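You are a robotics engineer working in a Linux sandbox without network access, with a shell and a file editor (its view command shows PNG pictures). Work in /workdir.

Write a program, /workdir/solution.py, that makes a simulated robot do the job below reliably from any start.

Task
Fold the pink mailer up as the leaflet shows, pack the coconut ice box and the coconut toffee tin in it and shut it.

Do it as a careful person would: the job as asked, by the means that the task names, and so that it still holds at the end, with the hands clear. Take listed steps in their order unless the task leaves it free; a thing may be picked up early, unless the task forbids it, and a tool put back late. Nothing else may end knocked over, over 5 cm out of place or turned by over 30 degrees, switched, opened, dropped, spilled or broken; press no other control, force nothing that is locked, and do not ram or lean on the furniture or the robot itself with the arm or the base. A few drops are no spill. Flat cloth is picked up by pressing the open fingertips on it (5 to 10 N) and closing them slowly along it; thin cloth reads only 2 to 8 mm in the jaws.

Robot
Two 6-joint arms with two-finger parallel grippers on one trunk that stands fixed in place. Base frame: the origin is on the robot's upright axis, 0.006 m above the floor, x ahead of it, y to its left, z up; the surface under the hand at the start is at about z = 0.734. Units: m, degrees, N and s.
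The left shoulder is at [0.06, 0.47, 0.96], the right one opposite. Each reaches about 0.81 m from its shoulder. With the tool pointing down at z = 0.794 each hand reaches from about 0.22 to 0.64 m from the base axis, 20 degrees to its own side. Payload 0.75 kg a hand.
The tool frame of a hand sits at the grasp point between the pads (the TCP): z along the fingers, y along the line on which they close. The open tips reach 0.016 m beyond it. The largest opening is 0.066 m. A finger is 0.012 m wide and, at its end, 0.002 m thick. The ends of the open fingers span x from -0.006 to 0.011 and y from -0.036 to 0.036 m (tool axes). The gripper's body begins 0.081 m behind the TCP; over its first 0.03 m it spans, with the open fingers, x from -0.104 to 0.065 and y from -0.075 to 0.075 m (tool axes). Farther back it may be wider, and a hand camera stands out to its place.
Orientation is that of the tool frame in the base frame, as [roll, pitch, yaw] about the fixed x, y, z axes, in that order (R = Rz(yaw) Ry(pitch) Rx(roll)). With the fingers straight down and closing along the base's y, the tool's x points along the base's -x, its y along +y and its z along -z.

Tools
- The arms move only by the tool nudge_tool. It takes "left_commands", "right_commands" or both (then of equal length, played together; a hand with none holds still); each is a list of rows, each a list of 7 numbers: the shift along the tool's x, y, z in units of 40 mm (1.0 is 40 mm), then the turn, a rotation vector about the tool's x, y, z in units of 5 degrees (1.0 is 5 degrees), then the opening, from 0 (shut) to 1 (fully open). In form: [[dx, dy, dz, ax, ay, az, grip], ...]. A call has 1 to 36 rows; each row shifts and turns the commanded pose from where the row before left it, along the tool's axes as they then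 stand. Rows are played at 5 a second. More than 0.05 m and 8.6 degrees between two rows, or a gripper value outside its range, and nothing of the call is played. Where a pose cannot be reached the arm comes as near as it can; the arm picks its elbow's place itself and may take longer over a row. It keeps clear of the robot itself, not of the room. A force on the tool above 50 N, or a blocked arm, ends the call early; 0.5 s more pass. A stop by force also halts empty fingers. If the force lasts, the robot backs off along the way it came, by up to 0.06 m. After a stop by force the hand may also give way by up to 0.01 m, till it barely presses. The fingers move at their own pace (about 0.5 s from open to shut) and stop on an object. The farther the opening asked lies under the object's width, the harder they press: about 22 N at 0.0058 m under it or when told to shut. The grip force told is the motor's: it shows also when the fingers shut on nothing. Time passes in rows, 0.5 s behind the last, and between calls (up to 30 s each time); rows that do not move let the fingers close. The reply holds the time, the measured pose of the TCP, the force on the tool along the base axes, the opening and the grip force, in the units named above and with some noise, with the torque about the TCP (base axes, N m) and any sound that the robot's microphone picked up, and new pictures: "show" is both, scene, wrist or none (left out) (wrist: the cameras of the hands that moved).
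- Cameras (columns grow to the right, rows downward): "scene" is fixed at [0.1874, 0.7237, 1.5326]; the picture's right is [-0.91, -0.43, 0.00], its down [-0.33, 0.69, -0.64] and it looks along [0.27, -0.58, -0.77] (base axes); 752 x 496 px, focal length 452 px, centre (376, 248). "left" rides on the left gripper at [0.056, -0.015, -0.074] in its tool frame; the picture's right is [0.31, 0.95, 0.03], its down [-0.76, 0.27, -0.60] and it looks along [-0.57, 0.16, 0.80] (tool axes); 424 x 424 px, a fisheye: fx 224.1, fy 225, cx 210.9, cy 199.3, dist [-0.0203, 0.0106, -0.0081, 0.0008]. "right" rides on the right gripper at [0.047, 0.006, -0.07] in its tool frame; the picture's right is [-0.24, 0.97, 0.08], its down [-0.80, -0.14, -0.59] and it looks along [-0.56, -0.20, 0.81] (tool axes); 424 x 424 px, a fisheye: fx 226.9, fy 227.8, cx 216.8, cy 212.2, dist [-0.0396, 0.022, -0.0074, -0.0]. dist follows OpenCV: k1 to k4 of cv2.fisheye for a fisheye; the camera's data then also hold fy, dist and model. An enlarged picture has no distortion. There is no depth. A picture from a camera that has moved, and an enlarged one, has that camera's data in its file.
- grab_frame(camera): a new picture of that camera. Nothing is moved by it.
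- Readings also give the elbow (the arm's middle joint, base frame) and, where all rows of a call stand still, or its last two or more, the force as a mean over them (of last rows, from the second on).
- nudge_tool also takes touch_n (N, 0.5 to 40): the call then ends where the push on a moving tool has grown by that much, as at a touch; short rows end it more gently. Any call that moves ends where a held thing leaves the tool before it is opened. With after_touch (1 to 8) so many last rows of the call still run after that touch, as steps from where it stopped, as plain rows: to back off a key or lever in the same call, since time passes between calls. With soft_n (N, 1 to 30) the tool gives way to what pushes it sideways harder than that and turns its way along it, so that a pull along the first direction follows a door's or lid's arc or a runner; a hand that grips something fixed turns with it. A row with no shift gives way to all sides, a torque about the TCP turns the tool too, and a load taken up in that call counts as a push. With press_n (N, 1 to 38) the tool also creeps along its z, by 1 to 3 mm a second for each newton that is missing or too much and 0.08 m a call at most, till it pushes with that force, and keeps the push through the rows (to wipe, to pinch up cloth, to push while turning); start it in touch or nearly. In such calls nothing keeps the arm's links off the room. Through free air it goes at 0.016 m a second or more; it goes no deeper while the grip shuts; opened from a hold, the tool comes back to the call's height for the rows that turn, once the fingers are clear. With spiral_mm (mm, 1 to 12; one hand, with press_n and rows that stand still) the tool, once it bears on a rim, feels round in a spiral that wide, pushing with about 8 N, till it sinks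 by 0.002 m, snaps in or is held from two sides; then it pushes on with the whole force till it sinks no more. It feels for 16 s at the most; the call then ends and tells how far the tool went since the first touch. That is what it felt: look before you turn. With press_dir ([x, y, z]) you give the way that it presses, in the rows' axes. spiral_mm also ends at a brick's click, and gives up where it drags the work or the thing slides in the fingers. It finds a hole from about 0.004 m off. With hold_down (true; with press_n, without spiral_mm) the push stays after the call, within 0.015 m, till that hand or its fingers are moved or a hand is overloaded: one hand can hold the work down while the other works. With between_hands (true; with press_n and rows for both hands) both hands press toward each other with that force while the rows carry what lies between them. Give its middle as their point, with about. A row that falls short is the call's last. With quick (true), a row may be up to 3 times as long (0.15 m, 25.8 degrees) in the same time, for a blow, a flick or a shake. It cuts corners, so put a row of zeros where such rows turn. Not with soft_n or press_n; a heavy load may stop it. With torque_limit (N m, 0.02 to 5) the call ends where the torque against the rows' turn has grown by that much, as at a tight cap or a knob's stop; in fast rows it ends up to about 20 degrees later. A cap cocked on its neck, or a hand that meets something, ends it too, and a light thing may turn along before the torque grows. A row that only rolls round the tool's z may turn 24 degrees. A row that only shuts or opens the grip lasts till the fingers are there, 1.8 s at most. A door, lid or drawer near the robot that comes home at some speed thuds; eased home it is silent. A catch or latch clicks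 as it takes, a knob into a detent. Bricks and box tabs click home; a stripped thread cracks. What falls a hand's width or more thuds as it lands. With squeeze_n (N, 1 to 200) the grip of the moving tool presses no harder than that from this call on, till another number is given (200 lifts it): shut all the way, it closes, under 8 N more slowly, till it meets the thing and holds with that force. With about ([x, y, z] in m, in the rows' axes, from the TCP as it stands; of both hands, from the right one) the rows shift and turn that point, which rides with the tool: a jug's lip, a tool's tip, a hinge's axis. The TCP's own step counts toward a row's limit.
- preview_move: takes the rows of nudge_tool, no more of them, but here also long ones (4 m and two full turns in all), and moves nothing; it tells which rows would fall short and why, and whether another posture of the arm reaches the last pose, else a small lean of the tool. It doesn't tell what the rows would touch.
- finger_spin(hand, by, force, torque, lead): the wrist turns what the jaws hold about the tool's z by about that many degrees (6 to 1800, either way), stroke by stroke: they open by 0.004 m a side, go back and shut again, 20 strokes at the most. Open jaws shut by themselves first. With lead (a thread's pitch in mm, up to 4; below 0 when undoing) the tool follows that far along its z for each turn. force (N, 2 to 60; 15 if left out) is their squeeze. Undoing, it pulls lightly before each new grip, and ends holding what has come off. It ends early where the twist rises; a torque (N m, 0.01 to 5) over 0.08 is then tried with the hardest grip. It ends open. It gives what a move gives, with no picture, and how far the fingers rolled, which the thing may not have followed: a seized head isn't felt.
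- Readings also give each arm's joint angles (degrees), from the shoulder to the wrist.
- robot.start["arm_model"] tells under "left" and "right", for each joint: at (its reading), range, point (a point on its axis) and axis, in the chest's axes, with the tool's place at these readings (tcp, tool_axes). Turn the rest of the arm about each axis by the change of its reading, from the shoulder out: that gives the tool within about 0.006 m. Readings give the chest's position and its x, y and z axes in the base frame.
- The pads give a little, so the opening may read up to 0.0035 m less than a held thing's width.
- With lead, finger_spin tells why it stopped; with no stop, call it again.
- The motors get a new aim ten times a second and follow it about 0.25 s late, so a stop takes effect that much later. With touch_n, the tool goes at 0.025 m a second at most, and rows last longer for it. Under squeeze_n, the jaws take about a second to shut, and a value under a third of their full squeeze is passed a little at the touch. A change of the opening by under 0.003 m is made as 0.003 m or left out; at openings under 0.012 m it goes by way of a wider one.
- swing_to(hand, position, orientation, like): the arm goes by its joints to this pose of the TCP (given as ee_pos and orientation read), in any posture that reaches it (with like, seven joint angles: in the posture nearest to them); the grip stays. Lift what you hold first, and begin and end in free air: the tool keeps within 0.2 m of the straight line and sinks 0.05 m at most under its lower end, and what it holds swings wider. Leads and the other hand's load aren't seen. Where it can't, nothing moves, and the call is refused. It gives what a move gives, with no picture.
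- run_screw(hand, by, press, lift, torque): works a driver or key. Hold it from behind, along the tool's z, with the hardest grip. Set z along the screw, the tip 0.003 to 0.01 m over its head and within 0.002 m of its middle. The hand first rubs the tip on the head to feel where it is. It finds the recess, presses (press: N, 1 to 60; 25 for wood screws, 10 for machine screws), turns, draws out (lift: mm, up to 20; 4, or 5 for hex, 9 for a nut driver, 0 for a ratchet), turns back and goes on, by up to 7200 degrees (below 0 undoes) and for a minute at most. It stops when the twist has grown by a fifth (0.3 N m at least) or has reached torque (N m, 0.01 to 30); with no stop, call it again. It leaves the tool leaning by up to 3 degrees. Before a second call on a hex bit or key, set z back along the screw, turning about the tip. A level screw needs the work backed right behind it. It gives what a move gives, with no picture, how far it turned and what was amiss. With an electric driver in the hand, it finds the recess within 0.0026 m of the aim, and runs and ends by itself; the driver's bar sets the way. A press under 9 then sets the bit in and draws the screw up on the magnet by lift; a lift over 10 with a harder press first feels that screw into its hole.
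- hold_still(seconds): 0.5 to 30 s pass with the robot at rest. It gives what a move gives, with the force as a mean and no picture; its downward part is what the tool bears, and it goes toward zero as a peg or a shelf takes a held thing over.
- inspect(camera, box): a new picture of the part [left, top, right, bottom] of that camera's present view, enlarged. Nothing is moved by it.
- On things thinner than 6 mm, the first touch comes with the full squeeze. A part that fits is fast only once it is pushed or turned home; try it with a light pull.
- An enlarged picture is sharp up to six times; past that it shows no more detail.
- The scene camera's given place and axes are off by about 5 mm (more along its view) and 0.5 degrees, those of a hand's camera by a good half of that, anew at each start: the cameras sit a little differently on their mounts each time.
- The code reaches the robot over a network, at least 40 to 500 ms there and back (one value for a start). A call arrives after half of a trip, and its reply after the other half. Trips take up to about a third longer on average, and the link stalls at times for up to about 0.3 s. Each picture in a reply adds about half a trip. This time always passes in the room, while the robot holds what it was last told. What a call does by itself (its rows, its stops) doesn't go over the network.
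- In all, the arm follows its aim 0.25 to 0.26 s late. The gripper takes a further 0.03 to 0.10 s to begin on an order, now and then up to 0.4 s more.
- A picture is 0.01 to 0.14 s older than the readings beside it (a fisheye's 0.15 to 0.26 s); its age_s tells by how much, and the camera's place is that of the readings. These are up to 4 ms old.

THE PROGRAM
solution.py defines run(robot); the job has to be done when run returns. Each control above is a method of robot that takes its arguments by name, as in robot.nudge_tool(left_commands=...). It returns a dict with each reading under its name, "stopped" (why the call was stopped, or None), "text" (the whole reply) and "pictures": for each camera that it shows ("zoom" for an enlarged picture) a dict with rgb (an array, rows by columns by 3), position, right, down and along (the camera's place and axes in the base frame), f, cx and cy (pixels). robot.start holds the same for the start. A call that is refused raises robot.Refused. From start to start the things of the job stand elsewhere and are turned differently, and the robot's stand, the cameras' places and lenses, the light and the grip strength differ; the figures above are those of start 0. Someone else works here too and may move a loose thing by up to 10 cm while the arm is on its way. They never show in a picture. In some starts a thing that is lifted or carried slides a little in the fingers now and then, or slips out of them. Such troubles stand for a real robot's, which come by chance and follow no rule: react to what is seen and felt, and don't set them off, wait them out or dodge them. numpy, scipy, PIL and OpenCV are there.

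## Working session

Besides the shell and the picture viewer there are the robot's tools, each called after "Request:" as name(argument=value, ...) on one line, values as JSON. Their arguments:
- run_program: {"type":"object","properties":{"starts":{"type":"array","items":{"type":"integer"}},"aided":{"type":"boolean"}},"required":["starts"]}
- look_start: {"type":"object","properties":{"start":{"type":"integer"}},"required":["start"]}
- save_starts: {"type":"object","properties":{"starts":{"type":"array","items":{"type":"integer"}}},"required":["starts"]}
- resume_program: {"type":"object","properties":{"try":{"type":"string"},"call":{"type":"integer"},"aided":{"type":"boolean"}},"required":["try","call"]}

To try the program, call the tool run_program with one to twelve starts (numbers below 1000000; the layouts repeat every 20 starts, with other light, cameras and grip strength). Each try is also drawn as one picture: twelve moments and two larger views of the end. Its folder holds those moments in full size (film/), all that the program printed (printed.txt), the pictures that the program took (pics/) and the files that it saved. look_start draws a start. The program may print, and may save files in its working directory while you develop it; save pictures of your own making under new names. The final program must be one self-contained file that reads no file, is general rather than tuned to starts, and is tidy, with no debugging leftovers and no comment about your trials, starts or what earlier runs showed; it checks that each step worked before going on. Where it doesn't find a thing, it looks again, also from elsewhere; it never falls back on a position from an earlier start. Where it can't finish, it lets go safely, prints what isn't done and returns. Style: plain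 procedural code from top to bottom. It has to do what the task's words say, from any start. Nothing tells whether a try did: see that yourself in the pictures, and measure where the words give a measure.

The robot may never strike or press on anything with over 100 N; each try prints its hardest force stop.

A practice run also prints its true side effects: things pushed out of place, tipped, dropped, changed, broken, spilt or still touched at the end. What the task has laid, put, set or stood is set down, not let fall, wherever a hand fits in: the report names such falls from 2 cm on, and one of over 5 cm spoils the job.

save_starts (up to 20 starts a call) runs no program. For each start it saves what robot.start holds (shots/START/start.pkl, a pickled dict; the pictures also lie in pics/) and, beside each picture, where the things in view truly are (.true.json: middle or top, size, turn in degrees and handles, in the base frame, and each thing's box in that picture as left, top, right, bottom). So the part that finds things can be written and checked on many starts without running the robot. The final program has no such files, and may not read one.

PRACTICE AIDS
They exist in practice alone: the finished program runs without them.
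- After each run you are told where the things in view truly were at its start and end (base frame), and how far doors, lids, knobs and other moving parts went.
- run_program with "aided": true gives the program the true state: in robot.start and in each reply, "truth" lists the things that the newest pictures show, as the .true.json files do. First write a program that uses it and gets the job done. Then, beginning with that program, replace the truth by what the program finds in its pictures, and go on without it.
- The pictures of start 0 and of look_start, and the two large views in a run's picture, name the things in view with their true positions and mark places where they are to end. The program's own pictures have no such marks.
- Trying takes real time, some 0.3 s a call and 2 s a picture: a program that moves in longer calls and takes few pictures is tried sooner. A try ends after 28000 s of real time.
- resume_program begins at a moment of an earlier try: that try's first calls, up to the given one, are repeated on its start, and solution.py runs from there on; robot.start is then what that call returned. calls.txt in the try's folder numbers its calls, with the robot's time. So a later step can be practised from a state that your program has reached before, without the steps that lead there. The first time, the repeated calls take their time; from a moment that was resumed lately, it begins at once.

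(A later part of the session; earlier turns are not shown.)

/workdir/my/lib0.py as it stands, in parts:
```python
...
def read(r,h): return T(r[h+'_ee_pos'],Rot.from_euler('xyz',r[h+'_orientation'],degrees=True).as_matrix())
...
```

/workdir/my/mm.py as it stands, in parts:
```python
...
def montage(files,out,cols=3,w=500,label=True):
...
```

View /workdir/my/a.png

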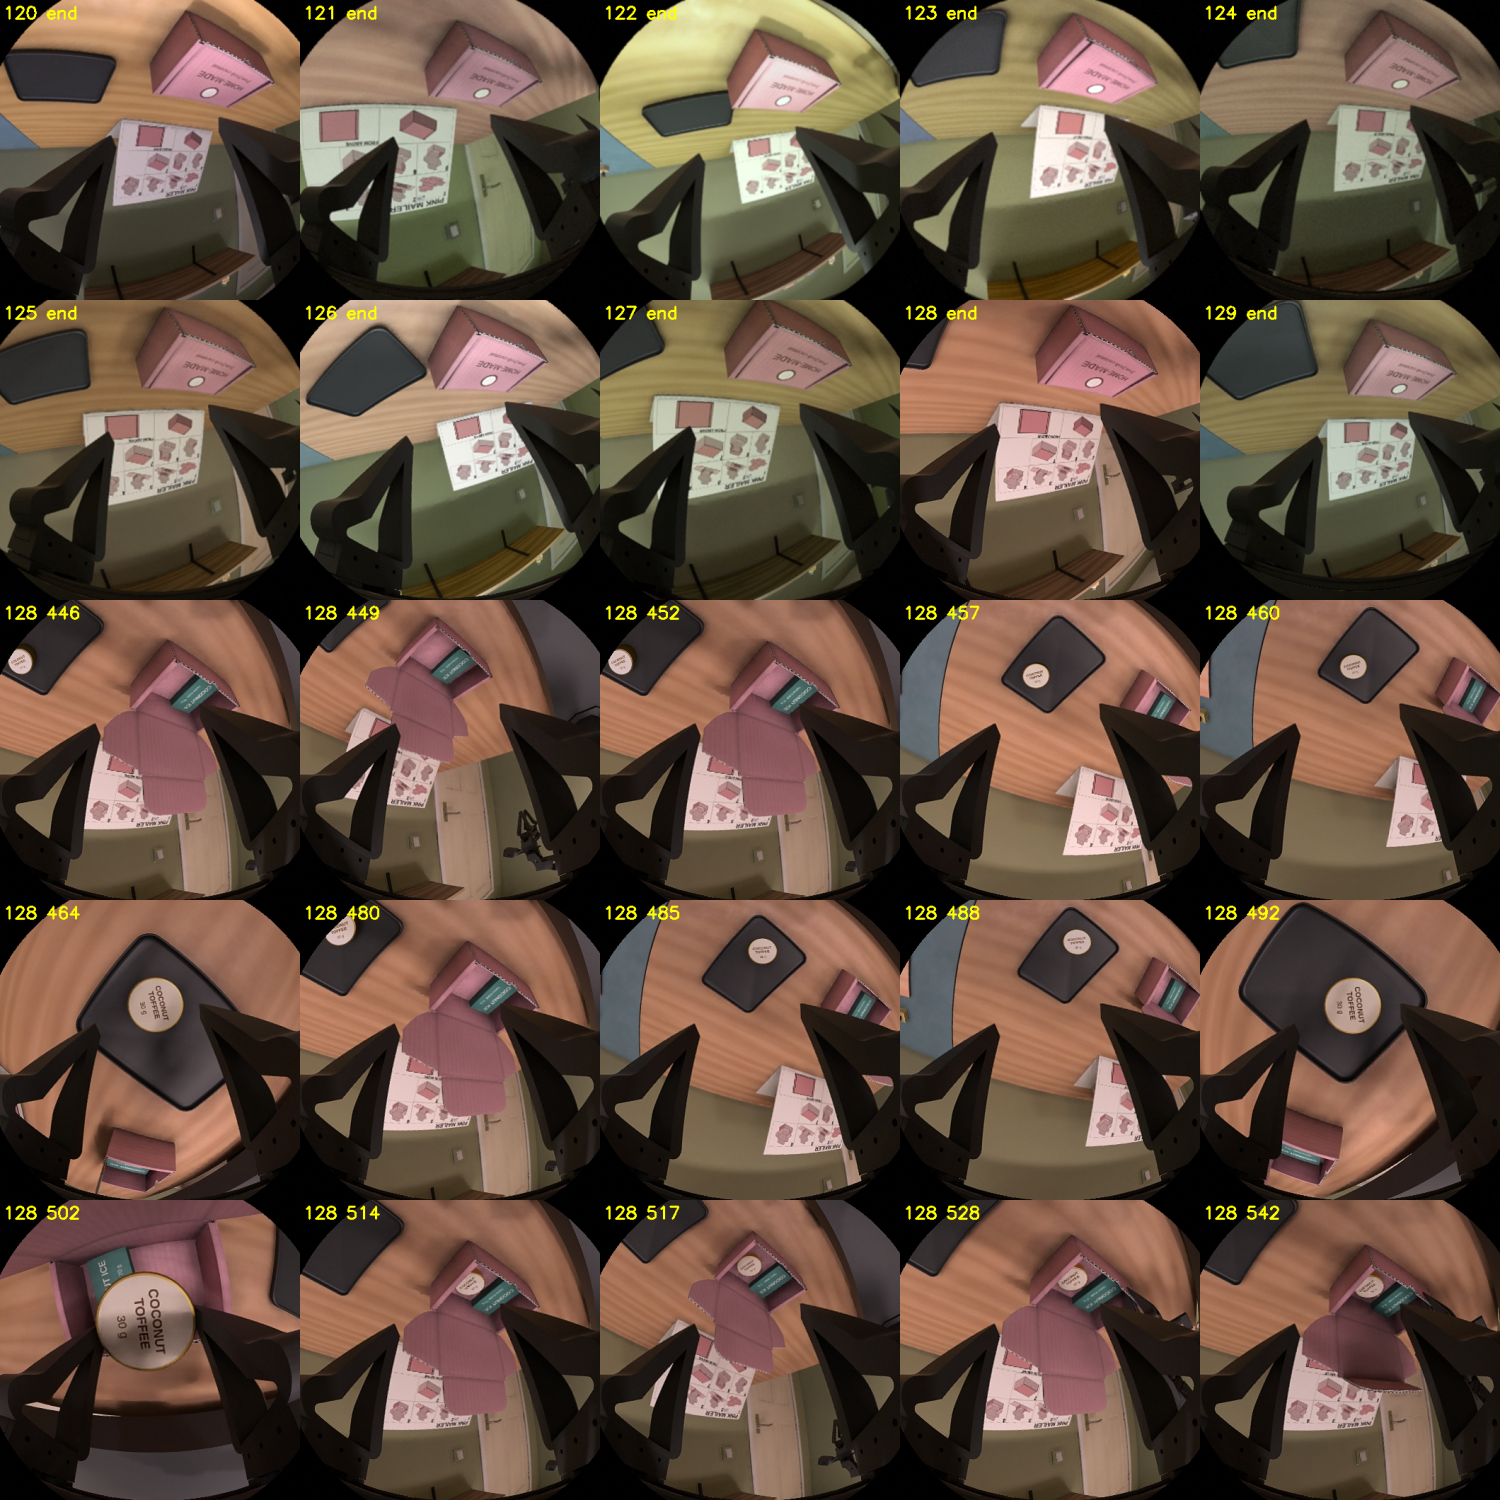

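Request:
run_program(starts=[130,131,132,133,134,135,136,137,138,139])

```text
start 130: the program ran to its end; ended at 1016 s after 535 calls; force stops 0; side effects: none; picture: runs/098_start130/film.png
truly, at the start (base frame, m): pink mailer middle [0.334, 0.07, 0.745], turned -112.0 degrees; coconut ice box middle [0.259, -0.34, 0.758], turned -92.0 degrees; pink mailer inside top [0.338, 0.068, 0.747], turned -112.0 degrees; coconut toffee tin middle [0.336, -0.372, 0.758], turned 118.0 degrees; pink mailer back wall middle [0.416, 0.037, 0.745], turned to -0.0 degrees (shut 90.0, open 0.0); pink mailer right outer wall middle [0.291, -0.037, 0.745], turned to -0.0 degrees (shut 90.0, open 0.0); pink mailer right back ear middle [0.375, -0.06, 0.745], turned to 0.0 degrees (shut 90.0, open 0.0); pink mailer front wall middle [0.253, 0.102, 0.745], turned to 0.0 degrees (shut 90.0, open 0.0); pink mailer right wall top middle [0.278, -0.069, 0.745], turned to 0.0 degrees (shut 90.0, open 0.0); pink mailer right front ear middle [0.215, 0.005, 0.745], turned to -0.0 degrees (shut 90.0, open 0.0); pink mailer left outer wall middle [0.377, 0.176, 0.745], turned to -0.0 degrees (shut 90.0, open 0.0); pink mailer left back ear middle [0.454, 0.135, 0.745], turned to 0.0 degrees (shut 90.0, open 0.0); pink mailer lid middle [0.496, 0.005, 0.745], turned to -0.0 degrees (shut 90.0, open 0.0); pink mailer right inner wall middle [0.266, -0.101, 0.745], turned to 0.0 degrees (shut 90.0, open 0.0); pink mailer right lid wing middle [0.461, -0.084, 0.745], turned to 0.0 degrees (shut 90.0, open 0.0); pink mailer left front ear middle [0.293, 0.199, 0.745], turned to -0.0 degrees (shut 90.0, open 0.0)
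truly, at the end (base frame, m): pink mailer middle [0.395, 0.088, 0.745], turned -84.0 degrees; coconut ice box middle [0.397, 0.12, 0.757], turned 10.0 degrees; pink mailer inside top [0.399, 0.088, 0.747], turned -84.0 degrees; coconut toffee tin middle [0.403, 0.055, 0.757], turned -157.0 degrees; black sweets tray middle [0.303, -0.346, 0.75], turned 65.0 degrees; pink mailer left wall top middle [0.386, 0.168, 0.808], turned to 90.4 degrees (shut 90.0, open 0.0); pink mailer left outer wall middle [0.386, 0.171, 0.777], turned to 89.6 degrees (shut 90.0, open 0.0); pink mailer left lid wing middle [0.388, 0.16, 0.783], turned to 89.1 degrees (shut 90.0, open 0.0); pink mailer left inner wall middle [0.387, 0.164, 0.777], turned to 88.9 degrees (shut 90.0, open 0.0)
truly, parts that move: pink mailer back wall turns from 90 (shut) to 0 (open) degrees: -0 at the start, -0.2 to 147.2 on the way, 91.1 at the end; pink mailer right outer wall turns from 90 (shut) to 0 (open) degrees: -0 at the start, -7 to 90.4 on the way, 89.6 at the end; pink mailer right back ear turns from 90 (shut) to 0 (open) degrees: 0 at the start, -26.3 to 158.4 on the way, 89.5 at the end; pink mailer front wall turns from 90 (shut) to 0 (open) degrees: 0 at the start, 0 to 147.7 on the way, 89.2 at the end; pink mailer right wall top turns from 90 (shut) to 0 (open) degrees: 0 at the start, -0.1 to 98.8 on the way, 90.4 at the end; pink mailer right front ear turns from 90 (shut) to 0 (open) degrees: -0 at the start, -26.9 to 160.9 on the way, 89.5 at the end; pink mailer left outer wall turns from 90 (shut) to 0 (open) degrees: -0 at the start, -0 to 90.4 on the way, 89.6 at the end; pink mailer left back ear turns from 90 (shut) to 0 (open) degrees: 0 at the start, -36.3 to 156.9 on the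 way, 89.5 at the end
The mailer is folded, packed and shut.

start 131: the program ran to its end; ended at 1077 s after 526 calls; force stops 0; side effects: none; picture: runs/098_start131/film.png
truly, at the start (base frame, m): pink mailer middle [0.398, 0.296, 0.748], turned -49.0 degrees; coconut ice box middle [0.517, -0.139, 0.76], turned 135.0 degrees; pink mailer inside top [0.401, 0.298, 0.749], turned -49.0 degrees; coconut toffee tin middle [0.466, -0.18, 0.759], turned -48.0 degrees; pink mailer front wall middle [0.332, 0.238, 0.748], turned to 0.0 degrees (shut 90.0, open 0.0); pink mailer left outer wall middle [0.322, 0.382, 0.748], turned to -0.0 degrees (shut 90.0, open 0.0); pink mailer left front ear middle [0.263, 0.318, 0.748], turned to -0.0 degrees (shut 90.0, open 0.0); pink mailer back wall middle [0.464, 0.353, 0.748], turned to -0.0 degrees (shut 90.0, open 0.0); pink mailer right outer wall middle [0.473, 0.209, 0.748], turned to -0.0 degrees (shut 90.0, open 0.0); pink mailer left wall top middle [0.299, 0.409, 0.748], turned to 0.0 degrees (shut 90.0, open 0.0); pink mailer right front ear middle [0.401, 0.16, 0.748], turned to -0.0 degrees (shut 90.0, open 0.0); pink mailer left back ear middle [0.394, 0.432, 0.748], turned to 0.0 degrees (shut 90.0, open 0.0); pink mailer right back ear middle [0.532, 0.273, 0.748], turned to 0.0 degrees (shut 90.0, open 0.0); pink mailer right wall top middle [0.496, 0.182, 0.748], turned to 0.0 degrees (shut 90.0, open 0.0); pink mailer left inner wall middle [0.277, 0.435, 0.748], turned to 0.0 degrees (shut 90.0, open 0.0); pink mailer lid middle [0.529, 0.41, 0.748], turned to -0.0 degrees (shut 90.0, open 0.0)
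truly, at the end (base frame, m): pink mailer middle [0.401, 0.082, 0.748], turned -85.0 degrees; coconut ice box middle [0.402, 0.115, 0.759], turned 11.0 degrees; pink mailer inside top [0.405, 0.082, 0.749], turned -85.0 degrees; coconut toffee tin middle [0.411, 0.051, 0.758], turned -138.0 degrees; pink mailer left wall top middle [0.395, 0.162, 0.811], turned to 89.6 degrees (shut 90.0, open 0.0); pink mailer left outer wall middle [0.394, 0.165, 0.779], turned to 89.6 degrees (shut 90.0, open 0.0); pink mailer left lid wing middle [0.396, 0.154, 0.785], turned to 89.1 degrees (shut 90.0, open 0.0); pink mailer left inner wall middle [0.395, 0.158, 0.78], turned to 89.7 degrees (shut 90.0, open 0.0)
truly, parts that move: pink mailer front wall turns from 90 (shut) to 0 (open) degrees: 0 at the start, 0 to 145.1 on the way, 89.3 at the end; pink mailer left outer wall turns from 90 (shut) to 0 (open) degrees: -0 at the start, -0 to 90.4 on the way, 89.6 at the end; pink mailer left front ear turns from 90 (shut) to 0 (open) degrees: -0 at the start, -36.3 to 163 on the way, 89.5 at the end; pink mailer back wall turns from 90 (shut) to 0 (open) degrees: -0 at the start, -0.2 to 145 on the way, 91 at the end; pink mailer right outer wall turns from 90 (shut) to 0 (open) degrees: -0 at the start, -2.3 to 90.5 on the way, 89.6 at the end; pink mailer left wall top turns from 90 (shut) to 0 (open) degrees: 0 at the start, 0 to 99.2 on the way, 89.6 at the end; pink mailer right front ear turns from 90 (shut) to 0 (open) degrees: -0 at the start, -19.4 to 162.4 on the way, 89.5 at the end; pink mailer left back ear turns from 90 (shut) to 0 (open) degrees: 0 at the start, -33.8 to 156.3 on the way, 89.5 at the end
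The mailer is folded, packed and shut.

start 132: the program ran to its end; ended at 999 s after 532 calls; force stops 0; side effects: none; picture: runs/098_start132/film.png
truly, at the start (base frame, m): pink mailer middle [0.295, 0.15, 0.738], turned -97.0 degrees; coconut ice box middle [0.333, -0.259, 0.75], turned -68.0 degrees; pink mailer inside top [0.299, 0.149, 0.739], turned -97.0 degrees; coconut toffee tin middle [0.302, -0.165, 0.75], turned -114.0 degrees; black sweets tray middle [0.31, -0.231, 0.742], turned -174.0 degrees; pink mailer right inner wall middle [0.271, -0.033, 0.738], turned to 0.0 degrees (shut 90.0, open 0.0); pink mailer right wall top middle [0.276, 0.001, 0.738], turned to 0.0 degrees (shut 90.0, open 0.0); pink mailer right back ear middle [0.368, 0.034, 0.738], turned to 0.0 degrees (shut 90.0, open 0.0); pink mailer right lid wing middle [0.456, 0.033, 0.738], turned to 0.0 degrees (shut 90.0, open 0.0); pink mailer right outer wall middle [0.28, 0.036, 0.738], turned to -0.0 degrees (shut 90.0, open 0.0); pink mailer back wall middle [0.383, 0.138, 0.738], turned to -0.0 degrees (shut 90.0, open 0.0); pink mailer left outer wall middle [0.31, 0.264, 0.738], turned to -0.0 degrees (shut 90.0, open 0.0); pink mailer front wall middle [0.208, 0.161, 0.738], turned to 0.0 degrees (shut 90.0, open 0.0); pink mailer left back ear middle [0.395, 0.243, 0.738], turned to 0.0 degrees (shut 90.0, open 0.0); pink mailer left front ear middle [0.223, 0.265, 0.738], turned to -0.0 degrees (shut 90.0, open 0.0); pink mailer left wall top middle [0.315, 0.298, 0.738], turned to 0.0 degrees (shut 90.0, open 0.0)
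truly, at the end (base frame, m): pink mailer middle [0.391, 0.079, 0.738], turned -86.0 degrees; coconut ice box middle [0.396, 0.118, 0.749], turned 8.0 degrees; pink mailer inside top [0.395, 0.079, 0.739], turned -86.0 degrees; coconut toffee tin middle [0.401, 0.05, 0.749], turned 152.0 degrees; pink mailer left wall top middle [0.386, 0.159, 0.801], turned to 89.5 degrees (shut 90.0, open 0.0); black sweets tray middle [0.31, -0.231, 0.742], turned -174.0 degrees; pink mailer left outer wall middle [0.385, 0.163, 0.769], turned to 89.6 degrees (shut 90.0, open 0.0); pink mailer left lid wing middle [0.387, 0.151, 0.775], turned to 90.8 degrees (shut 90.0, open 0.0)
truly, parts that move: pink mailer right inner wall turns from 90 (shut) to 0 (open) degrees: 0 at the start, 0 to 110.5 on the way, 88.8 at the end; pink mailer right wall top turns from 90 (shut) to 0 (open) degrees: 0 at the start, -0.1 to 92.6 on the way, 90.5 at the end; pink mailer right back ear turns from 90 (shut) to 0 (open) degrees: 0 at the start, -22.2 to 157 on the way, 89.5 at the end; pink mailer right lid wing turns from 90 (shut) to 0 (open) degrees: 0 at the start, -18.7 to 153.2 on the way, 89 at the end; pink mailer right outer wall turns from 90 (shut) to 0 (open) degrees: -0 at the start, -4.4 to 90.5 on the way, 89.6 at the end; pink mailer back wall turns from 90 (shut) to 0 (open) degrees: -0 at the start, -0.2 to 145.8 on the way, 91 at the end; pink mailer left outer wall turns from 90 (shut) to 0 (open) degrees: -0 at the start, -0 to 90.4 on the way, 89.6 at the end; pink mailer front wall turns from 90 (shut) to 0 (open) degrees: 0 at the start, 0 to 146.5 on the way, 89.3 at the end
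The mailer is folded, packed and shut.

start 133: the program ran to its end; ended at 1079 s after 528 calls; force stops 0; side effects: none; picture: runs/098_start133/film.png
truly, at the start (base frame, m): pink mailer middle [0.324, 0.075, 0.747], turned -85.0 degrees; coconut ice box middle [0.447, -0.259, 0.759], turned 95.0 degrees; pink mailer inside top [0.328, 0.075, 0.749], turned -85.0 degrees; coconut toffee tin middle [0.512, -0.321, 0.759], turned -165.0 degrees; pink mailer back wall middle [0.412, 0.082, 0.747], turned to -0.0 degrees (shut 90.0, open 0.0); pink mailer left outer wall middle [0.314, 0.189, 0.747], turned to -0.0 degrees (shut 90.0, open 0.0); pink mailer front wall middle [0.237, 0.067, 0.747], turned to 0.0 degrees (shut 90.0, open 0.0); pink mailer left back ear middle [0.401, 0.187, 0.747], turned to 0.0 degrees (shut 90.0, open 0.0); pink mailer right outer wall middle [0.334, -0.04, 0.747], turned to -0.0 degrees (shut 90.0, open 0.0); pink mailer right back ear middle [0.42, -0.022, 0.747], turned to 0.0 degrees (shut 90.0, open 0.0); pink mailer left wall top middle [0.311, 0.224, 0.747], turned to 0.0 degrees (shut 90.0, open 0.0); pink mailer left front ear middle [0.228, 0.171, 0.747], turned to -0.0 degrees (shut 90.0, open 0.0); pink mailer lid middle [0.498, 0.09, 0.747], turned to -0.0 degrees (shut 90.0, open 0.0); pink mailer right front ear middle [0.247, -0.038, 0.747], turned to -0.0 degrees (shut 90.0, open 0.0); pink mailer right wall top middle [0.337, -0.075, 0.747], turned to 0.0 degrees (shut 90.0, open 0.0); pink mailer left inner wall middle [0.308, 0.258, 0.747], turned to 0.0 degrees (shut 90.0, open 0.0)
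truly, at the end (base frame, m): pink mailer middle [0.393, 0.081, 0.747], turned -85.0 degrees; coconut ice box middle [0.397, 0.111, 0.758], turned 8.0 degrees; pink mailer inside top [0.397, 0.081, 0.749], turned -85.0 degrees; coconut toffee tin middle [0.403, 0.048, 0.758], turned -138.0 degrees; black sweets tray middle [0.48, -0.284, 0.752], turned 53.0 degrees; pink mailer left wall top middle [0.387, 0.161, 0.811], turned to 87.2 degrees (shut 90.0, open 0.0); pink mailer left outer wall middle [0.387, 0.164, 0.779], turned to 89.6 degrees (shut 90.0, open 0.0); pink mailer left lid wing middle [0.388, 0.153, 0.785], turned to 89.1 degrees (shut 90.0, open 0.0)
truly, parts that move: pink mailer back wall turns from 90 (shut) to 0 (open) degrees: -0 at the start, -0.2 to 150.1 on the way, 91.1 at the end; pink mailer left outer wall turns from 90 (shut) to 0 (open) degrees: -0 at the start, -0 to 90.4 on the way, 89.6 at the end; pink mailer front wall turns from 90 (shut) to 0 (open) degrees: 0 at the start, 0 to 149.9 on the way, 89.3 at the end; pink mailer left back ear turns from 90 (shut) to 0 (open) degrees: 0 at the start, -39.4 to 158.7 on the way, 89.5 at the end; pink mailer right outer wall turns from 90 (shut) to 0 (open) degrees: -0 at the start, -4 to 90.4 on the way, 89.6 at the end; pink mailer right back ear turns from 90 (shut) to 0 (open) degrees: 0 at the start, -36.6 to 159.6 on the way, 89.5 at the end; pink mailer left wall top turns from 90 (shut) to 0 (open) degrees: 0 at the start, 0 to 98.5 on the way, 87.2 at the end; pink mailer left front ear turns from 90 (shut) to 0 (open) degrees: -0 at the start, -38.6 to 162.5 on the way, 89.5 at the end
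The mailer is folded, packed and shut.

start 134: the program ran to its end; ended at 990 s after 520 calls; force stops 0; side effects: none; picture: runs/098_start134/film.png
truly, at the start (base frame, m): pink mailer middle [0.315, 0.001, 0.735], turned -109.0 degrees; coconut ice box middle [0.423, -0.36, 0.747], turned -121.0 degrees; pink mailer inside top [0.319, 0.0, 0.736], turned -109.0 degrees; coconut toffee tin middle [0.377, -0.316, 0.747], turned -34.0 degrees; black sweets tray middle [0.407, -0.341, 0.739], turned -102.0 degrees; pink mailer left outer wall middle [0.353, 0.11, 0.735], turned to -0.0 degrees (shut 90.0, open 0.0); pink mailer back wall middle [0.398, -0.028, 0.735], turned to -0.0 degrees (shut 90.0, open 0.0); pink mailer left back ear middle [0.432, 0.072, 0.735], turned to 0.0 degrees (shut 90.0, open 0.0); pink mailer left wall top middle [0.365, 0.143, 0.735], turned to 0.0 degrees (shut 90.0, open 0.0); pink mailer front wall middle [0.232, 0.031, 0.735], turned to 0.0 degrees (shut 90.0, open 0.0); pink mailer left front ear middle [0.268, 0.129, 0.735], turned to -0.0 degrees (shut 90.0, open 0.0); pink mailer left inner wall middle [0.376, 0.175, 0.735], turned to 0.0 degrees (shut 90.0, open 0.0); pink mailer left lid wing middle [0.512, 0.033, 0.735], turned to 0.0 degrees (shut 90.0, open 0.0); pink mailer lid middle [0.48, -0.057, 0.735], turned to -0.0 degrees (shut 90.0, open 0.0); pink mailer right outer wall middle [0.277, -0.107, 0.735], turned to -0.0 degrees (shut 90.0, open 0.0); pink mailer right back ear middle [0.362, -0.126, 0.735], turned to 0.0 degrees (shut 90.0, open 0.0)
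truly, at the end (base frame, m): pink mailer middle [0.394, 0.079, 0.735], turned -86.0 degrees; coconut ice box middle [0.394, 0.111, 0.746], turned -170.0 degrees; pink mailer inside top [0.398, 0.08, 0.736], turned -86.0 degrees; coconut toffee tin middle [0.402, 0.051, 0.746], turned -7.0 degrees; black sweets tray middle [0.407, -0.341, 0.739], turned -102.0 degrees; pink mailer left wall top middle [0.388, 0.159, 0.798], turned to 91.0 degrees (shut 90.0, open 0.0); pink mailer left outer wall middle [0.388, 0.163, 0.766], turned to 89.6 degrees (shut 90.0, open 0.0); pink mailer left lid wing middle [0.389, 0.152, 0.772], turned to 89.0 degrees (shut 90.0, open 0.0)
truly, parts that move: pink mailer left outer wall turns from 90 (shut) to 0 (open) degrees: -0 at the start, -0 to 90.4 on the way, 89.6 at the end; pink mailer back wall turns from 90 (shut) to 0 (open) degrees: -0 at the start, -0.2 to 146.3 on the way, 91.1 at the end; pink mailer left back ear turns from 90 (shut) to 0 (open) degrees: 0 at the start, -36.1 to 154.5 on the way, 89.5 at the end; pink mailer left wall top turns from 90 (shut) to 0 (open) degrees: 0 at the start, -0.1 to 98.9 on the way, 91 at the end; pink mailer front wall turns from 90 (shut) to 0 (open) degrees: 0 at the start, 0 to 146.9 on the way, 89.3 at the end; pink mailer left front ear turns from 90 (shut) to 0 (open) degrees: -0 at the start, -38 to 159.3 on the way, 89.5 at the end; pink mailer left inner wall turns from 90 (shut) to 0 (open) degrees: 0 at the start, 0 to 111.3 on the way, 88.4 at the end; pink mailer left lid wing turns from 90 (shut) to 0 (open) degrees: 0 at the start, 0 to 151.2 on the way, 89 at the end
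The mailer is folded, packed and shut.

start 135: the program ran to its end; ended at 1058 s after 548 calls; force stops 0; side effects: none; picture: runs/098_start135/film.png
truly, at the start (base frame, m): pink mailer middle [0.343, 0.15, 0.743], turned -91.0 degrees; coconut ice box middle [0.406, -0.207, 0.755], turned -69.0 degrees; pink mailer inside top [0.347, 0.15, 0.745], turned -91.0 degrees; coconut toffee tin middle [0.499, -0.217, 0.755], turned 11.0 degrees; pink mailer right inner wall middle [0.34, -0.034, 0.743], turned to 0.0 degrees (shut 90.0, open 0.0); pink mailer right wall top middle [0.341, 0.0, 0.743], turned to 0.0 degrees (shut 90.0, open 0.0); black sweets tray middle [0.451, -0.225, 0.748], turned 87.0 degrees; pink mailer right outer wall middle [0.341, 0.035, 0.743], turned to -0.0 degrees (shut 90.0, open 0.0); pink mailer right front ear middle [0.255, 0.046, 0.743], turned to -0.0 degrees (shut 90.0, open 0.0); pink mailer front wall middle [0.255, 0.151, 0.743], turned to 0.0 degrees (shut 90.0, open 0.0); pink mailer right back ear middle [0.428, 0.043, 0.743], turned to 0.0 degrees (shut 90.0, open 0.0); pink mailer left front ear middle [0.258, 0.256, 0.743], turned to -0.0 degrees (shut 90.0, open 0.0); pink mailer back wall middle [0.431, 0.148, 0.743], turned to -0.0 degrees (shut 90.0, open 0.0); pink mailer right lid wing middle [0.516, 0.052, 0.743], turned to 0.0 degrees (shut 90.0, open 0.0); pink mailer left outer wall middle [0.345, 0.265, 0.743], turned to -0.0 degrees (shut 90.0, open 0.0); pink mailer left wall top middle [0.345, 0.299, 0.743], turned to 0.0 degrees (shut 90.0, open 0.0)
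truly, at the end (base frame, m): pink mailer middle [0.394, 0.087, 0.743], turned -85.0 degrees; coconut ice box middle [0.399, 0.12, 0.754], turned -172.0 degrees; pink mailer inside top [0.398, 0.087, 0.745], turned -85.0 degrees; coconut toffee tin middle [0.405, 0.056, 0.754], turned 38.0 degrees; pink mailer left wall top middle [0.388, 0.167, 0.806], turned to 90.7 degrees (shut 90.0, open 0.0); black sweets tray middle [0.451, -0.225, 0.748], turned 87.0 degrees; pink mailer left outer wall middle [0.387, 0.17, 0.775], turned to 89.6 degrees (shut 90.0, open 0.0); pink mailer left lid wing middle [0.39, 0.158, 0.781], turned to 91.2 degrees (shut 90.0, open 0.0)
truly, parts that move: pink mailer right inner wall turns from 90 (shut) to 0 (open) degrees: 0 at the start, -0.1 to 110.2 on the way, 88.8 at the end; pink mailer right wall top turns from 90 (shut) to 0 (open) degrees: 0 at the start, 0 to 98.9 on the way, 90.5 at the end; pink mailer right outer wall turns from 90 (shut) to 0 (open) degrees: -0 at the start, -2 to 90.4 on the way, 89.6 at the end; pink mailer right front ear turns from 90 (shut) to 0 (open) degrees: -0 at the start, -20.3 to 160.3 on the way, 89.5 at the end; pink mailer front wall turns from 90 (shut) to 0 (open) degrees: 0 at the start, 0 to 145.6 on the way, 89.4 at the end; pink mailer right back ear turns from 90 (shut) to 0 (open) degrees: 0 at the start, -19.8 to 153.8 on the way, 89.5 at the end; pink mailer left front ear turns from 90 (shut) to 0 (open) degrees: -0 at the start, -37.3 to 168.9 on the way, 89.5 at the end; pink mailer back wall turns from 90 (shut) to 0 (open) degrees: -0 at the start, -0.2 to 145.1 on the way, 90.9 at the end
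The mailer is folded, packed and shut.

start 136: the program ran to its end; ended at 972 s after 523 calls; force stops 0; side effects: none; picture: runs/098_start136/film.png
truly, at the start (base frame, m): pink mailer middle [0.362, 0.114, 0.744], turned -97.0 degrees; coconut ice box middle [0.368, -0.241, 0.757], turned -92.0 degrees; pink mailer inside top [0.366, 0.114, 0.746], turned -97.0 degrees; coconut toffee tin middle [0.271, -0.255, 0.756], turned -99.0 degrees; pink mailer front wall middle [0.275, 0.124, 0.744], turned to 0.0 degrees (shut 90.0, open 0.0); pink mailer left outer wall middle [0.376, 0.228, 0.744], turned to -0.0 degrees (shut 90.0, open 0.0); pink mailer back wall middle [0.45, 0.104, 0.744], turned to -0.0 degrees (shut 90.0, open 0.0); pink mailer left front ear middle [0.288, 0.229, 0.744], turned to -0.0 degrees (shut 90.0, open 0.0); pink mailer right outer wall middle [0.349, 0.0, 0.744], turned to -0.0 degrees (shut 90.0, open 0.0); pink mailer right front ear middle [0.264, 0.02, 0.744], turned to -0.0 degrees (shut 90.0, open 0.0); pink mailer left wall top middle [0.38, 0.263, 0.744], turned to 0.0 degrees (shut 90.0, open 0.0); pink mailer left back ear middle [0.461, 0.208, 0.744], turned to 0.0 degrees (shut 90.0, open 0.0); pink mailer right wall top middle [0.345, -0.035, 0.744], turned to 0.0 degrees (shut 90.0, open 0.0); pink mailer right back ear middle [0.436, 0.0, 0.744], turned to 0.0 degrees (shut 90.0, open 0.0); pink mailer left inner wall middle [0.384, 0.297, 0.744], turned to 0.0 degrees (shut 90.0, open 0.0); pink mailer right inner wall middle [0.341, -0.069, 0.744], turned to 0.0 degrees (shut 90.0, open 0.0)
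truly, at the end (base frame, m): pink mailer middle [0.394, 0.082, 0.744], turned -87.0 degrees; coconut ice box middle [0.395, 0.117, 0.756], turned -175.0 degrees; pink mailer inside top [0.398, 0.082, 0.746], turned -87.0 degrees; coconut toffee tin middle [0.403, 0.045, 0.755], turned 106.0 degrees; pink mailer left wall top middle [0.39, 0.162, 0.807], turned to 92.8 degrees (shut 90.0, open 0.0); black sweets tray middle [0.328, -0.245, 0.749], turned -70.0 degrees; pink mailer left outer wall middle [0.39, 0.166, 0.776], turned to 89.6 degrees (shut 90.0, open 0.0); pink mailer left lid wing middle [0.391, 0.154, 0.782], turned to 90.0 degrees (shut 90.0, open 0.0); pink mailer left inner wall middle [0.39, 0.158, 0.776], turned to 86.6 degrees (shut 90.0, open 0.0)
truly, parts that move: pink mailer front wall turns from 90 (shut) to 0 (open) degrees: 0 at the start, 0 to 147.1 on the way, 89.3 at the end; pink mailer left outer wall turns from 90 (shut) to 0 (open) degrees: -0 at the start, -0 to 90.4 on the way, 89.6 at the end; pink mailer back wall turns from 90 (shut) to 0 (open) degrees: -0 at the start, -0 to 146.3 on the way, 91 at the end; pink mailer left front ear turns from 90 (shut) to 0 (open) degrees: -0 at the start, -38 to 160 on the way, 89.5 at the end; pink mailer right outer wall turns from 90 (shut) to 0 (open) degrees: -0 at the start, -6.2 to 90.5 on the way, 89.6 at the end; pink mailer right front ear turns from 90 (shut) to 0 (open) degrees: -0 at the start, -23.3 to 162.5 on the way, 89.5 at the end; pink mailer left wall top turns from 90 (shut) to 0 (open) degrees: 0 at the start, 0 to 99.2 on the way, 92.8 at the end; pink mailer left back ear turns from 90 (shut) to 0 (open) degrees: 0 at the start, -36.7 to 157.3 on the way, 89.5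 at the end
The mailer is folded, packed and shut.

start 137: the program ran to its end; ended at 1134 s after 564 calls; force stops 0; side effects: none; picture: runs/098_start137/film.png
truly, at the start (base frame, m): pink mailer middle [0.358, 0.13, 0.749], turned -66.0 degrees; coconut ice box middle [0.55, -0.177, 0.761], turned -154.0 degrees; pink mailer inside top [0.361, 0.132, 0.75], turned -66.0 degrees; coconut toffee tin middle [0.579, -0.298, 0.76], turned -114.0 degrees; pink mailer front wall middle [0.278, 0.094, 0.749], turned to 0.0 degrees (shut 90.0, open 0.0); pink mailer left outer wall middle [0.311, 0.235, 0.749], turned to -0.0 degrees (shut 90.0, open 0.0); pink mailer left front ear middle [0.236, 0.19, 0.749], turned to -0.0 degrees (shut 90.0, open 0.0); pink mailer left wall top middle [0.296, 0.267, 0.749], turned to 0.0 degrees (shut 90.0, open 0.0); pink mailer back wall middle [0.438, 0.166, 0.749], turned to -0.0 degrees (shut 90.0, open 0.0); pink mailer left back ear middle [0.394, 0.261, 0.749], turned to 0.0 degrees (shut 90.0, open 0.0); pink mailer left inner wall middle [0.282, 0.298, 0.749], turned to 0.0 degrees (shut 90.0, open 0.0); pink mailer right outer wall middle [0.405, 0.025, 0.749], turned to -0.0 degrees (shut 90.0, open 0.0); pink mailer right front ear middle [0.322, -0.001, 0.749], turned to -0.0 degrees (shut 90.0, open 0.0); pink mailer right back ear middle [0.48, 0.07, 0.749], turned to 0.0 degrees (shut 90.0, open 0.0); pink mailer right wall top middle [0.419, -0.007, 0.749], turned to 0.0 degrees (shut 90.0, open 0.0); pink mailer lid middle [0.517, 0.201, 0.749], turned to -0.0 degrees (shut 90.0, open 0.0)
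truly, at the end (base frame, m): pink mailer middle [0.399, 0.08, 0.749], turned -85.0 degrees; coconut ice box middle [0.403, 0.117, 0.76], turned -170.0 degrees; pink mailer inside top [0.403, 0.081, 0.75], turned -85.0 degrees; coconut toffee tin middle [0.408, 0.047, 0.759], turned 152.0 degrees; pink mailer left wall top middle [0.392, 0.16, 0.812], turned to 92.7 degrees (shut 90.0, open 0.0); pink mailer left outer wall middle [0.392, 0.164, 0.78], turned to 89.6 degrees (shut 90.0, open 0.0); pink mailer left lid wing middle [0.394, 0.152, 0.786], turned to 89.0 degrees (shut 90.0, open 0.0)
truly, parts that move: pink mailer front wall turns from 90 (shut) to 0 (open) degrees: 0 at the start, 0 to 148.2 on the way, 89.3 at the end; pink mailer left outer wall turns from 90 (shut) to 0 (open) degrees: -0 at the start, -0 to 90.4 on the way, 89.6 at the end; pink mailer left front ear turns from 90 (shut) to 0 (open) degrees: -0 at the start, -39.1 to 160.1 on the way, 89.5 at the end; pink mailer left wall top turns from 90 (shut) to 0 (open) degrees: 0 at the start, -0.1 to 99.3 on the way, 92.7 at the end; pink mailer back wall turns from 90 (shut) to 0 (open) degrees: -0 at the start, -0.2 to 147 on the way, 91 at the end; pink mailer left back ear turns from 90 (shut) to 0 (open) degrees: 0 at the start, -36.6 to 154.5 on the way, 89.5 at the end; pink mailer left inner wall turns from 90 (shut) to 0 (open) degrees: 0 at the start, -0.1 to 115 on the way, 86.6 at the end; pink mailer right outer wall turns from 90 (shut) to 0 (open) degrees: -0 at the start, -7.4 to 90.4 on the way, 89.6 at the end
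Trouble at "pack the coconut toffee tin": the toffee tin is not in the jaws.
The mailer is folded, packed and shut.

start 138: the program ran to its end; ended at 1075 s after 521 calls; force stops 0; side effects: none; picture: runs/098_start138/film.png
truly, at the start (base frame, m): pink mailer middle [0.323, 0.063, 0.733], turned -85.0 degrees; coconut ice box middle [0.456, -0.249, 0.745], turned -77.0 degrees; pink mailer inside top [0.327, 0.063, 0.734], turned -85.0 degrees; coconut toffee tin middle [0.392, -0.268, 0.745], turned -129.0 degrees; pink mailer back wall middle [0.411, 0.071, 0.733], turned to -0.0 degrees (shut 90.0, open 0.0); pink mailer right outer wall middle [0.334, -0.052, 0.733], turned to -0.0 degrees (shut 90.0, open 0.0); pink mailer right back ear middle [0.419, -0.034, 0.733], turned to 0.0 degrees (shut 90.0, open 0.0); pink mailer front wall middle [0.236, 0.054, 0.733], turned to 0.0 degrees (shut 90.0, open 0.0); pink mailer left outer wall middle [0.312, 0.177, 0.733], turned to -0.0 degrees (shut 90.0, open 0.0); pink mailer left back ear middle [0.399, 0.175, 0.733], turned to 0.0 degrees (shut 90.0, open 0.0); pink mailer right wall top middle [0.337, -0.087, 0.733], turned to 0.0 degrees (shut 90.0, open 0.0); pink mailer right front ear middle [0.247, -0.05, 0.733], turned to -0.0 degrees (shut 90.0, open 0.0); pink mailer lid middle [0.497, 0.079, 0.733], turned to -0.0 degrees (shut 90.0, open 0.0); pink mailer left front ear middle [0.227, 0.159, 0.733], turned to -0.0 degrees (shut 90.0, open 0.0); pink mailer left wall top middle [0.309, 0.212, 0.733], turned to 0.0 degrees (shut 90.0, open 0.0); pink mailer right lid wing middle [0.506, -0.016, 0.733], turned to 0.0 degrees (shut 90.0, open 0.0)
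truly, at the end (base frame, m): pink mailer middle [0.396, 0.087, 0.733], turned -85.0 degrees; coconut ice box middle [0.401, 0.12, 0.744], turned -171.0 degrees; pink mailer inside top [0.4, 0.087, 0.734], turned -85.0 degrees; coconut toffee tin middle [0.405, 0.057, 0.744], turned -134.0 degrees; black sweets tray middle [0.434, -0.258, 0.737], turned -94.0 degrees; pink mailer left wall top middle [0.389, 0.167, 0.796], turned to 87.5 degrees (shut 90.0, open 0.0); pink mailer left outer wall middle [0.388, 0.17, 0.765], turned to 89.6 degrees (shut 90.0, open 0.0); pink mailer left lid wing middle [0.39, 0.159, 0.77], turned to 89.1 degrees (shut 90.0, open 0.0)
truly, parts that move: pink mailer back wall turns from 90 (shut) to 0 (open) degrees: -0 at the start, -0.2 to 148.5 on the way, 91.1 at the end; pink mailer right outer wall turns from 90 (shut) to 0 (open) degrees: -0 at the start, -1.6 to 90.5 on the way, 89.6 at the end; pink mailer right back ear turns from 90 (shut) to 0 (open) degrees: 0 at the start, -29 to 160.3 on the way, 89.5 at the end; pink mailer front wall turns from 90 (shut) to 0 (open) degrees: 0 at the start, 0 to 148.2 on the way, 89.3 at the end; pink mailer left outer wall turns from 90 (shut) to 0 (open) degrees: -0 at the start, -0 to 90.4 on the way, 89.6 at the end; pink mailer left back ear turns from 90 (shut) to 0 (open) degrees: 0 at the start, -37.8 to 157.3 on the way, 89.5 at the end; pink mailer right wall top turns from 90 (shut) to 0 (open) degrees: 0 at the start, 0 to 98.5 on the way, 88.8 at the end; pink mailer right front ear turns from 90 (shut) to 0 (open) degrees: -0 at the start, -27.8 to 161.6 on the way, 89.5 at the end
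The mailer is folded, packed and shut.

start 139: the program ran to its end; ended at 1042 s after 530 calls; force stops 0; side effects: none; picture: runs/098_start139/film.png
truly, at the start (base frame, m): pink mailer middle [0.317, -0.016, 0.749], turned -84.0 degrees; coconut ice box middle [0.492, -0.355, 0.762], turned -174.0 degrees; pink mailer inside top [0.321, -0.015, 0.751], turned -84.0 degrees; coconut toffee tin middle [0.428, -0.289, 0.762], turned -21.0 degrees; pink mailer back wall middle [0.405, -0.007, 0.749], turned to -0.0 degrees (shut 90.0, open 0.0); pink mailer left back ear middle [0.392, 0.098, 0.749], turned to 0.0 degrees (shut 90.0, open 0.0); pink mailer left outer wall middle [0.305, 0.099, 0.749], turned to -0.0 degrees (shut 90.0, open 0.0); pink mailer left wall top middle [0.301, 0.133, 0.749], turned to 0.0 degrees (shut 90.0, open 0.0); pink mailer front wall middle [0.23, -0.025, 0.749], turned to 0.0 degrees (shut 90.0, open 0.0); pink mailer lid middle [0.49, 0.002, 0.749], turned to -0.0 degrees (shut 90.0, open 0.0); pink mailer left lid wing middle [0.481, 0.097, 0.749], turned to 0.0 degrees (shut 90.0, open 0.0); pink mailer left front ear middle [0.22, 0.08, 0.749], turned to -0.0 degrees (shut 90.0, open 0.0); pink mailer left inner wall middle [0.298, 0.168, 0.749], turned to 0.0 degrees (shut 90.0, open 0.0); pink mailer right back ear middle [0.414, -0.111, 0.749], turned to 0.0 degrees (shut 90.0, open 0.0); black sweets tray middle [0.462, -0.313, 0.754], turned -149.0 degrees; pink mailer right outer wall middle [0.329, -0.13, 0.749], turned to -0.0 degrees (shut 90.0, open 0.0)
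truly, at the end (base frame, m): pink mailer middle [0.393, 0.082, 0.749], turned -84.0 degrees; coconut ice box middle [0.399, 0.116, 0.761], turned -171.0 degrees; pink mailer inside top [0.397, 0.083, 0.751], turned -84.0 degrees; coconut toffee tin middle [0.405, 0.053, 0.761], turned 36.0 degrees; black sweets tray middle [0.462, -0.313, 0.754], turned -149.0 degrees; pink mailer left wall top middle [0.385, 0.162, 0.813], turned to 90.3 degrees (shut 90.0, open 0.0); pink mailer left outer wall middle [0.384, 0.165, 0.781], turned to 89.6 degrees (shut 90.0, open 0.0); pink mailer left lid wing middle [0.387, 0.154, 0.787], turned to 90.3 degrees (shut 90.0, open 0.0)
truly, parts that move: pink mailer back wall turns from 90 (shut) to 0 (open) degrees: -0 at the start, -0.2 to 151.3 on the way, 90.9 at the end; pink mailer left back ear turns from 90 (shut) to 0 (open) degrees: 0 at the start, -41.2 to 163.9 on the way, 89.5 at the end; pink mailer left outer wall turns from 90 (shut) to 0 (open) degrees: -0 at the start, -0 to 90.4 on the way, 89.6 at the end; pink mailer left wall top turns from 90 (shut) to 0 (open) degrees: 0 at the start, 0 to 98.7 on the way, 90.3 at the end; pink mailer front wall turns from 90 (shut) to 0 (open) degrees: 0 at the start, 0 to 151.2 on the way, 89.4 at the end; pink mailer lid turns from 90 (shut) to 0 (open) degrees: -0 at the start, -1.6 to 91.4 on the way, 91.4 at the end; pink mailer left lid wing turns from 90 (shut) to 0 (open) degrees: 0 at the start, -0.2 to 154.6 on the way, 90.3 at the end; pink mailer left front ear turns from 90 (shut) to 0 (open) degrees: -0 at the start, -41 to 160.6 on the way, 89.5 at the end
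The mailer is folded, packed and shut.
```

```bash
cd /workdir && md5sum solution.py old/solution_v4.py && wc -l solution.py && cat my/mm.py && ls -d runs/098_* && ls runs/098_start137 && ls runs/098_start137/pics | tail -80 && cat runs/098_start137/printed.txt
```

```text
b12dd6b03493566366bfdb47ded9803f  solution.py
b12dd6b03493566366bfdb47ded9803f  old/solution_v4.py
1718 solution.py
import sys,cv2,numpy as np
def montage(files,out,cols=3,w=500,label=True):
    ims=[]
    for f in files:
        im=cv2.imread(f) if isinstance(f,str) else f
        im=cv2.resize(im,(w,int(im.shape[0]*w/im.shape[1])),interpolation=cv2.INTER_AREA if w<im.shape[1] else cv2.INTER_CUBIC)
        if label and isinstance(f,str): cv2.putText(im,f.split('/')[-1][:-4],(4,14),0,.45,(0,255,255),1)
        ims.append(im)
    rows=[]
    for i in range(0,len(ims),cols):
        r=ims[i:i+cols];h=max(x.shape[0] for x in r)
        r=[np.pad(x,((0,h-x.shape[0]),(0,0),(0,0))) for x in r]+[np.zeros((h,w,3),np.uint8)]*(cols-len(r))
        rows.append(np.hstack(r))
    cv2.imwrite(out,np.vstack(rows))
if __name__=='__main__':
    montage(sys.argv[3:],'/workdir/my/a.png',int(sys.argv[1]),int(sys.argv[2]))
runs/098_start130
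runs/098_start131
runs/098_start132
runs/098_start133
runs/098_start134
runs/098_start135
runs/098_start136
runs/098_start137
runs/098_start138
runs/098_start139
calls.txt
film
film.png
pics
printed.txt
solution.py
309_right.json
309_right.png
312_right.json
312_right.png
331_right.json
331_right.png
340_right.json
340_right.png
344_right.json
344_right.png
350_left.json
350_left.png
367_left.json
367_left.png
376_left.json
376_left.png
383_right.json
383_right.png
388_right.json
388_right.png
391_right.json
391_right.png
394_right.json
394_right.png
399_right.json
399_right.png
407_right.json
407_right.png
418_right.json
418_right.png
421_right.json
421_right.png
424_right.json
424_right.png
429_right.json
429_right.png
432_right.json
432_right.png
438_right.json
438_right.png
454_right.json
454_right.png
459_right.json
459_right.png
462_right.json
462_right.png
466_right.json
466_right.png
476_right.json
476_right.png
481_right.json
481_right.png
494_right.json
494_right.png
497_right.json
497_right.png
500_left.json
500_left.png
507_right.json
507_right.png
522_right.json
522_right.png
525_right.json
525_right.png
551_right.json
551_right.png
555_right.json
555_right.png
561_left.json
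561_left.png
588_left.json
588_left.png
591_left.json
591_left.png
595_right.json
595_right.png
602_left.json
602_left.png
618_right.json
618_right.png
Trouble at "pack the coconut toffee tin": the toffee tin is not in the jaws.
The mailer is folded, packed and shut.
```

```bash
cd /workdir && ls runs/098_start137/film && python3 - <<'E'
import sys,glob,cv2
sys.path.insert(0,'my')
from mm import montage
ims=[]
for s in range(130,140):
    f=sorted(glob.glob(f'runs/098_start{s}/pics/*t.png'))[-1]
    im=cv2.imread(f); cv2.putText(im,str(s),(6,24),0,.8,(0,255,255),2); ims.append(im)
    print(s,f,open(f'runs/098_start{s}/printed.txt').read().strip().replace('\n',' | '))
montage(ims,'my/a.png',4,424)
E
grep -n "" runs/098_start137/calls.txt | sed -n 415,500p | cut -c1-150
```

```text
00_0s.png
01_40s.png
02_79s.png
03_131s.png
04_192s.png
05_270s.png
06_379s.png
07_526s.png
08_689s.png
09_855s.png
10_1003s.png
11_1134s.png
130 runs/098_start130/pics/586_right.png The mailer is folded, packed and shut.
131 runs/098_start131/pics/578_right.png The mailer is folded, packed and shut.
132 runs/098_start132/pics/583_right.png The mailer is folded, packed and shut.
133 runs/098_start133/pics/581_right.png The mailer is folded, packed and shut.
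134 runs/098_start134/pics/571_right.png The mailer is folded, packed and shut.
135 runs/098_start135/pics/600_right.png The mailer is folded, packed and shut.
136 runs/098_start136/pics/573_right.png The mailer is folded, packed and shut.
137 runs/098_start137/pics/618_right.png Trouble at "pack the coconut toffee tin": the toffee tin is not in the jaws. | The mailer is folded, packed and shut.
138 runs/098_start138/pics/573_right.png The mailer is folded, packed and shut.
139 runs/098_start139/pics/582_right.png The mailer is folded, packed and shut.
415:415 808.8 s grab_frame
416:416 810.5 s nudge_tool
417:417 812.2 s nudge_tool
418:418 814.4 s nudge_tool
419:419 815.9 s nudge_tool
420:420 822.2 s nudge_tool
421:421 828.5 s nudge_tool
422:422 831.6 s nudge_tool
423:423 832.8 s hold_still
424:424 833.0 s grab_frame
425:425 836.6 s nudge_tool
426:426 838.8 s nudge_tool
427:427 842.3 s nudge_tool
428:428 843.5 s hold_still
429:429 843.7 s grab_frame
430:430 847.3 s nudge_tool
431:431 849.0 s nudge_tool
432:432 850.3 s nudge_tool
433:433 853.2 s nudge_tool
434:434 854.7 s nudge_tool
435:435 857.0 s nudge_tool
436:436 859.3 s nudge_tool
437:437 861.3 s swing_to
438:438 863.9 s swing_to
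439:439 865.9 s swing_to
440:440 867.0 s hold_still
441:441 867.2 s grab_frame
442:442 869.1 s swing_to
443:443 870.3 s hold_still
444:444 870.5 s grab_frame
445:445 872.6 s swing_to
446:446 873.9 s hold_still
447:447 874.0 s grab_frame
448:448 876.6 s swing_to
449:449 878.1 s nudge_tool
450:450 881.1 s nudge_tool
451:451 883.3 s nudge_tool
452:452 884.6 s swing_to
453:453 885.8 s hold_still
454:454 886.0 s grab_frame
455:455 888.4 s swing_to
456:456 891.6 s swing_to
457:457 893.6 s swing_to
458:458 894.9 s nudge_tool
459:459 897.7 s nudge_tool
460:460 903.2 s nudge_tool
461:461 906.1 s nudge_tool
462:462 908.8 s nudge_tool
463:463 910.8 s swing_to
464:464 914.0 s swing_to
465:465 915.9 s swing_to
466:466 917.5 s nudge_tool
467:467 918.6 s hold_still
468:468 918.8 s grab_frame
469:469 920.2 s swing_to
470:470 921.4 s hold_still
471:471 921.6 s grab_frame
472:472 924.6 s swing_to
473:473 927.6 s swing_to
474:474 929.8 s swing_to
475:475 930.9 s nudge_tool
476:476 933.6 s nudge_tool
477:477 938.5 s nudge_tool
478:478 942.5 s nudge_tool
479:479 944.6 s nudge_tool
480:480 946.7 s swing_to
481:481 949.9 s swing_to
482:482 952.1 s swing_to
483:483 953.6 s nudge_tool
484:484 956.5 s nudge_tool
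485:485 960.2 s nudge_tool
486:486 961.1 s nudge_tool
487:487 962.0 s swing_to
488:488 967.7 s hold_still
489:489 971.4 s nudge_tool
490:490 973.1 s nudge_tool
491:491 975.2 s swing_to
492:492 978.6 s swing_to
493:493 980.8 s swing_to
494:494 982.0 s nudge_tool
495:495 983.2 s hold_still
496:496 983.4 s grab_frame
497:497 986.9 s nudge_tool
498:498 988.5 s swing_to
499:499 989.7 s hold_still
500:500 989.9 s grab_frame
```

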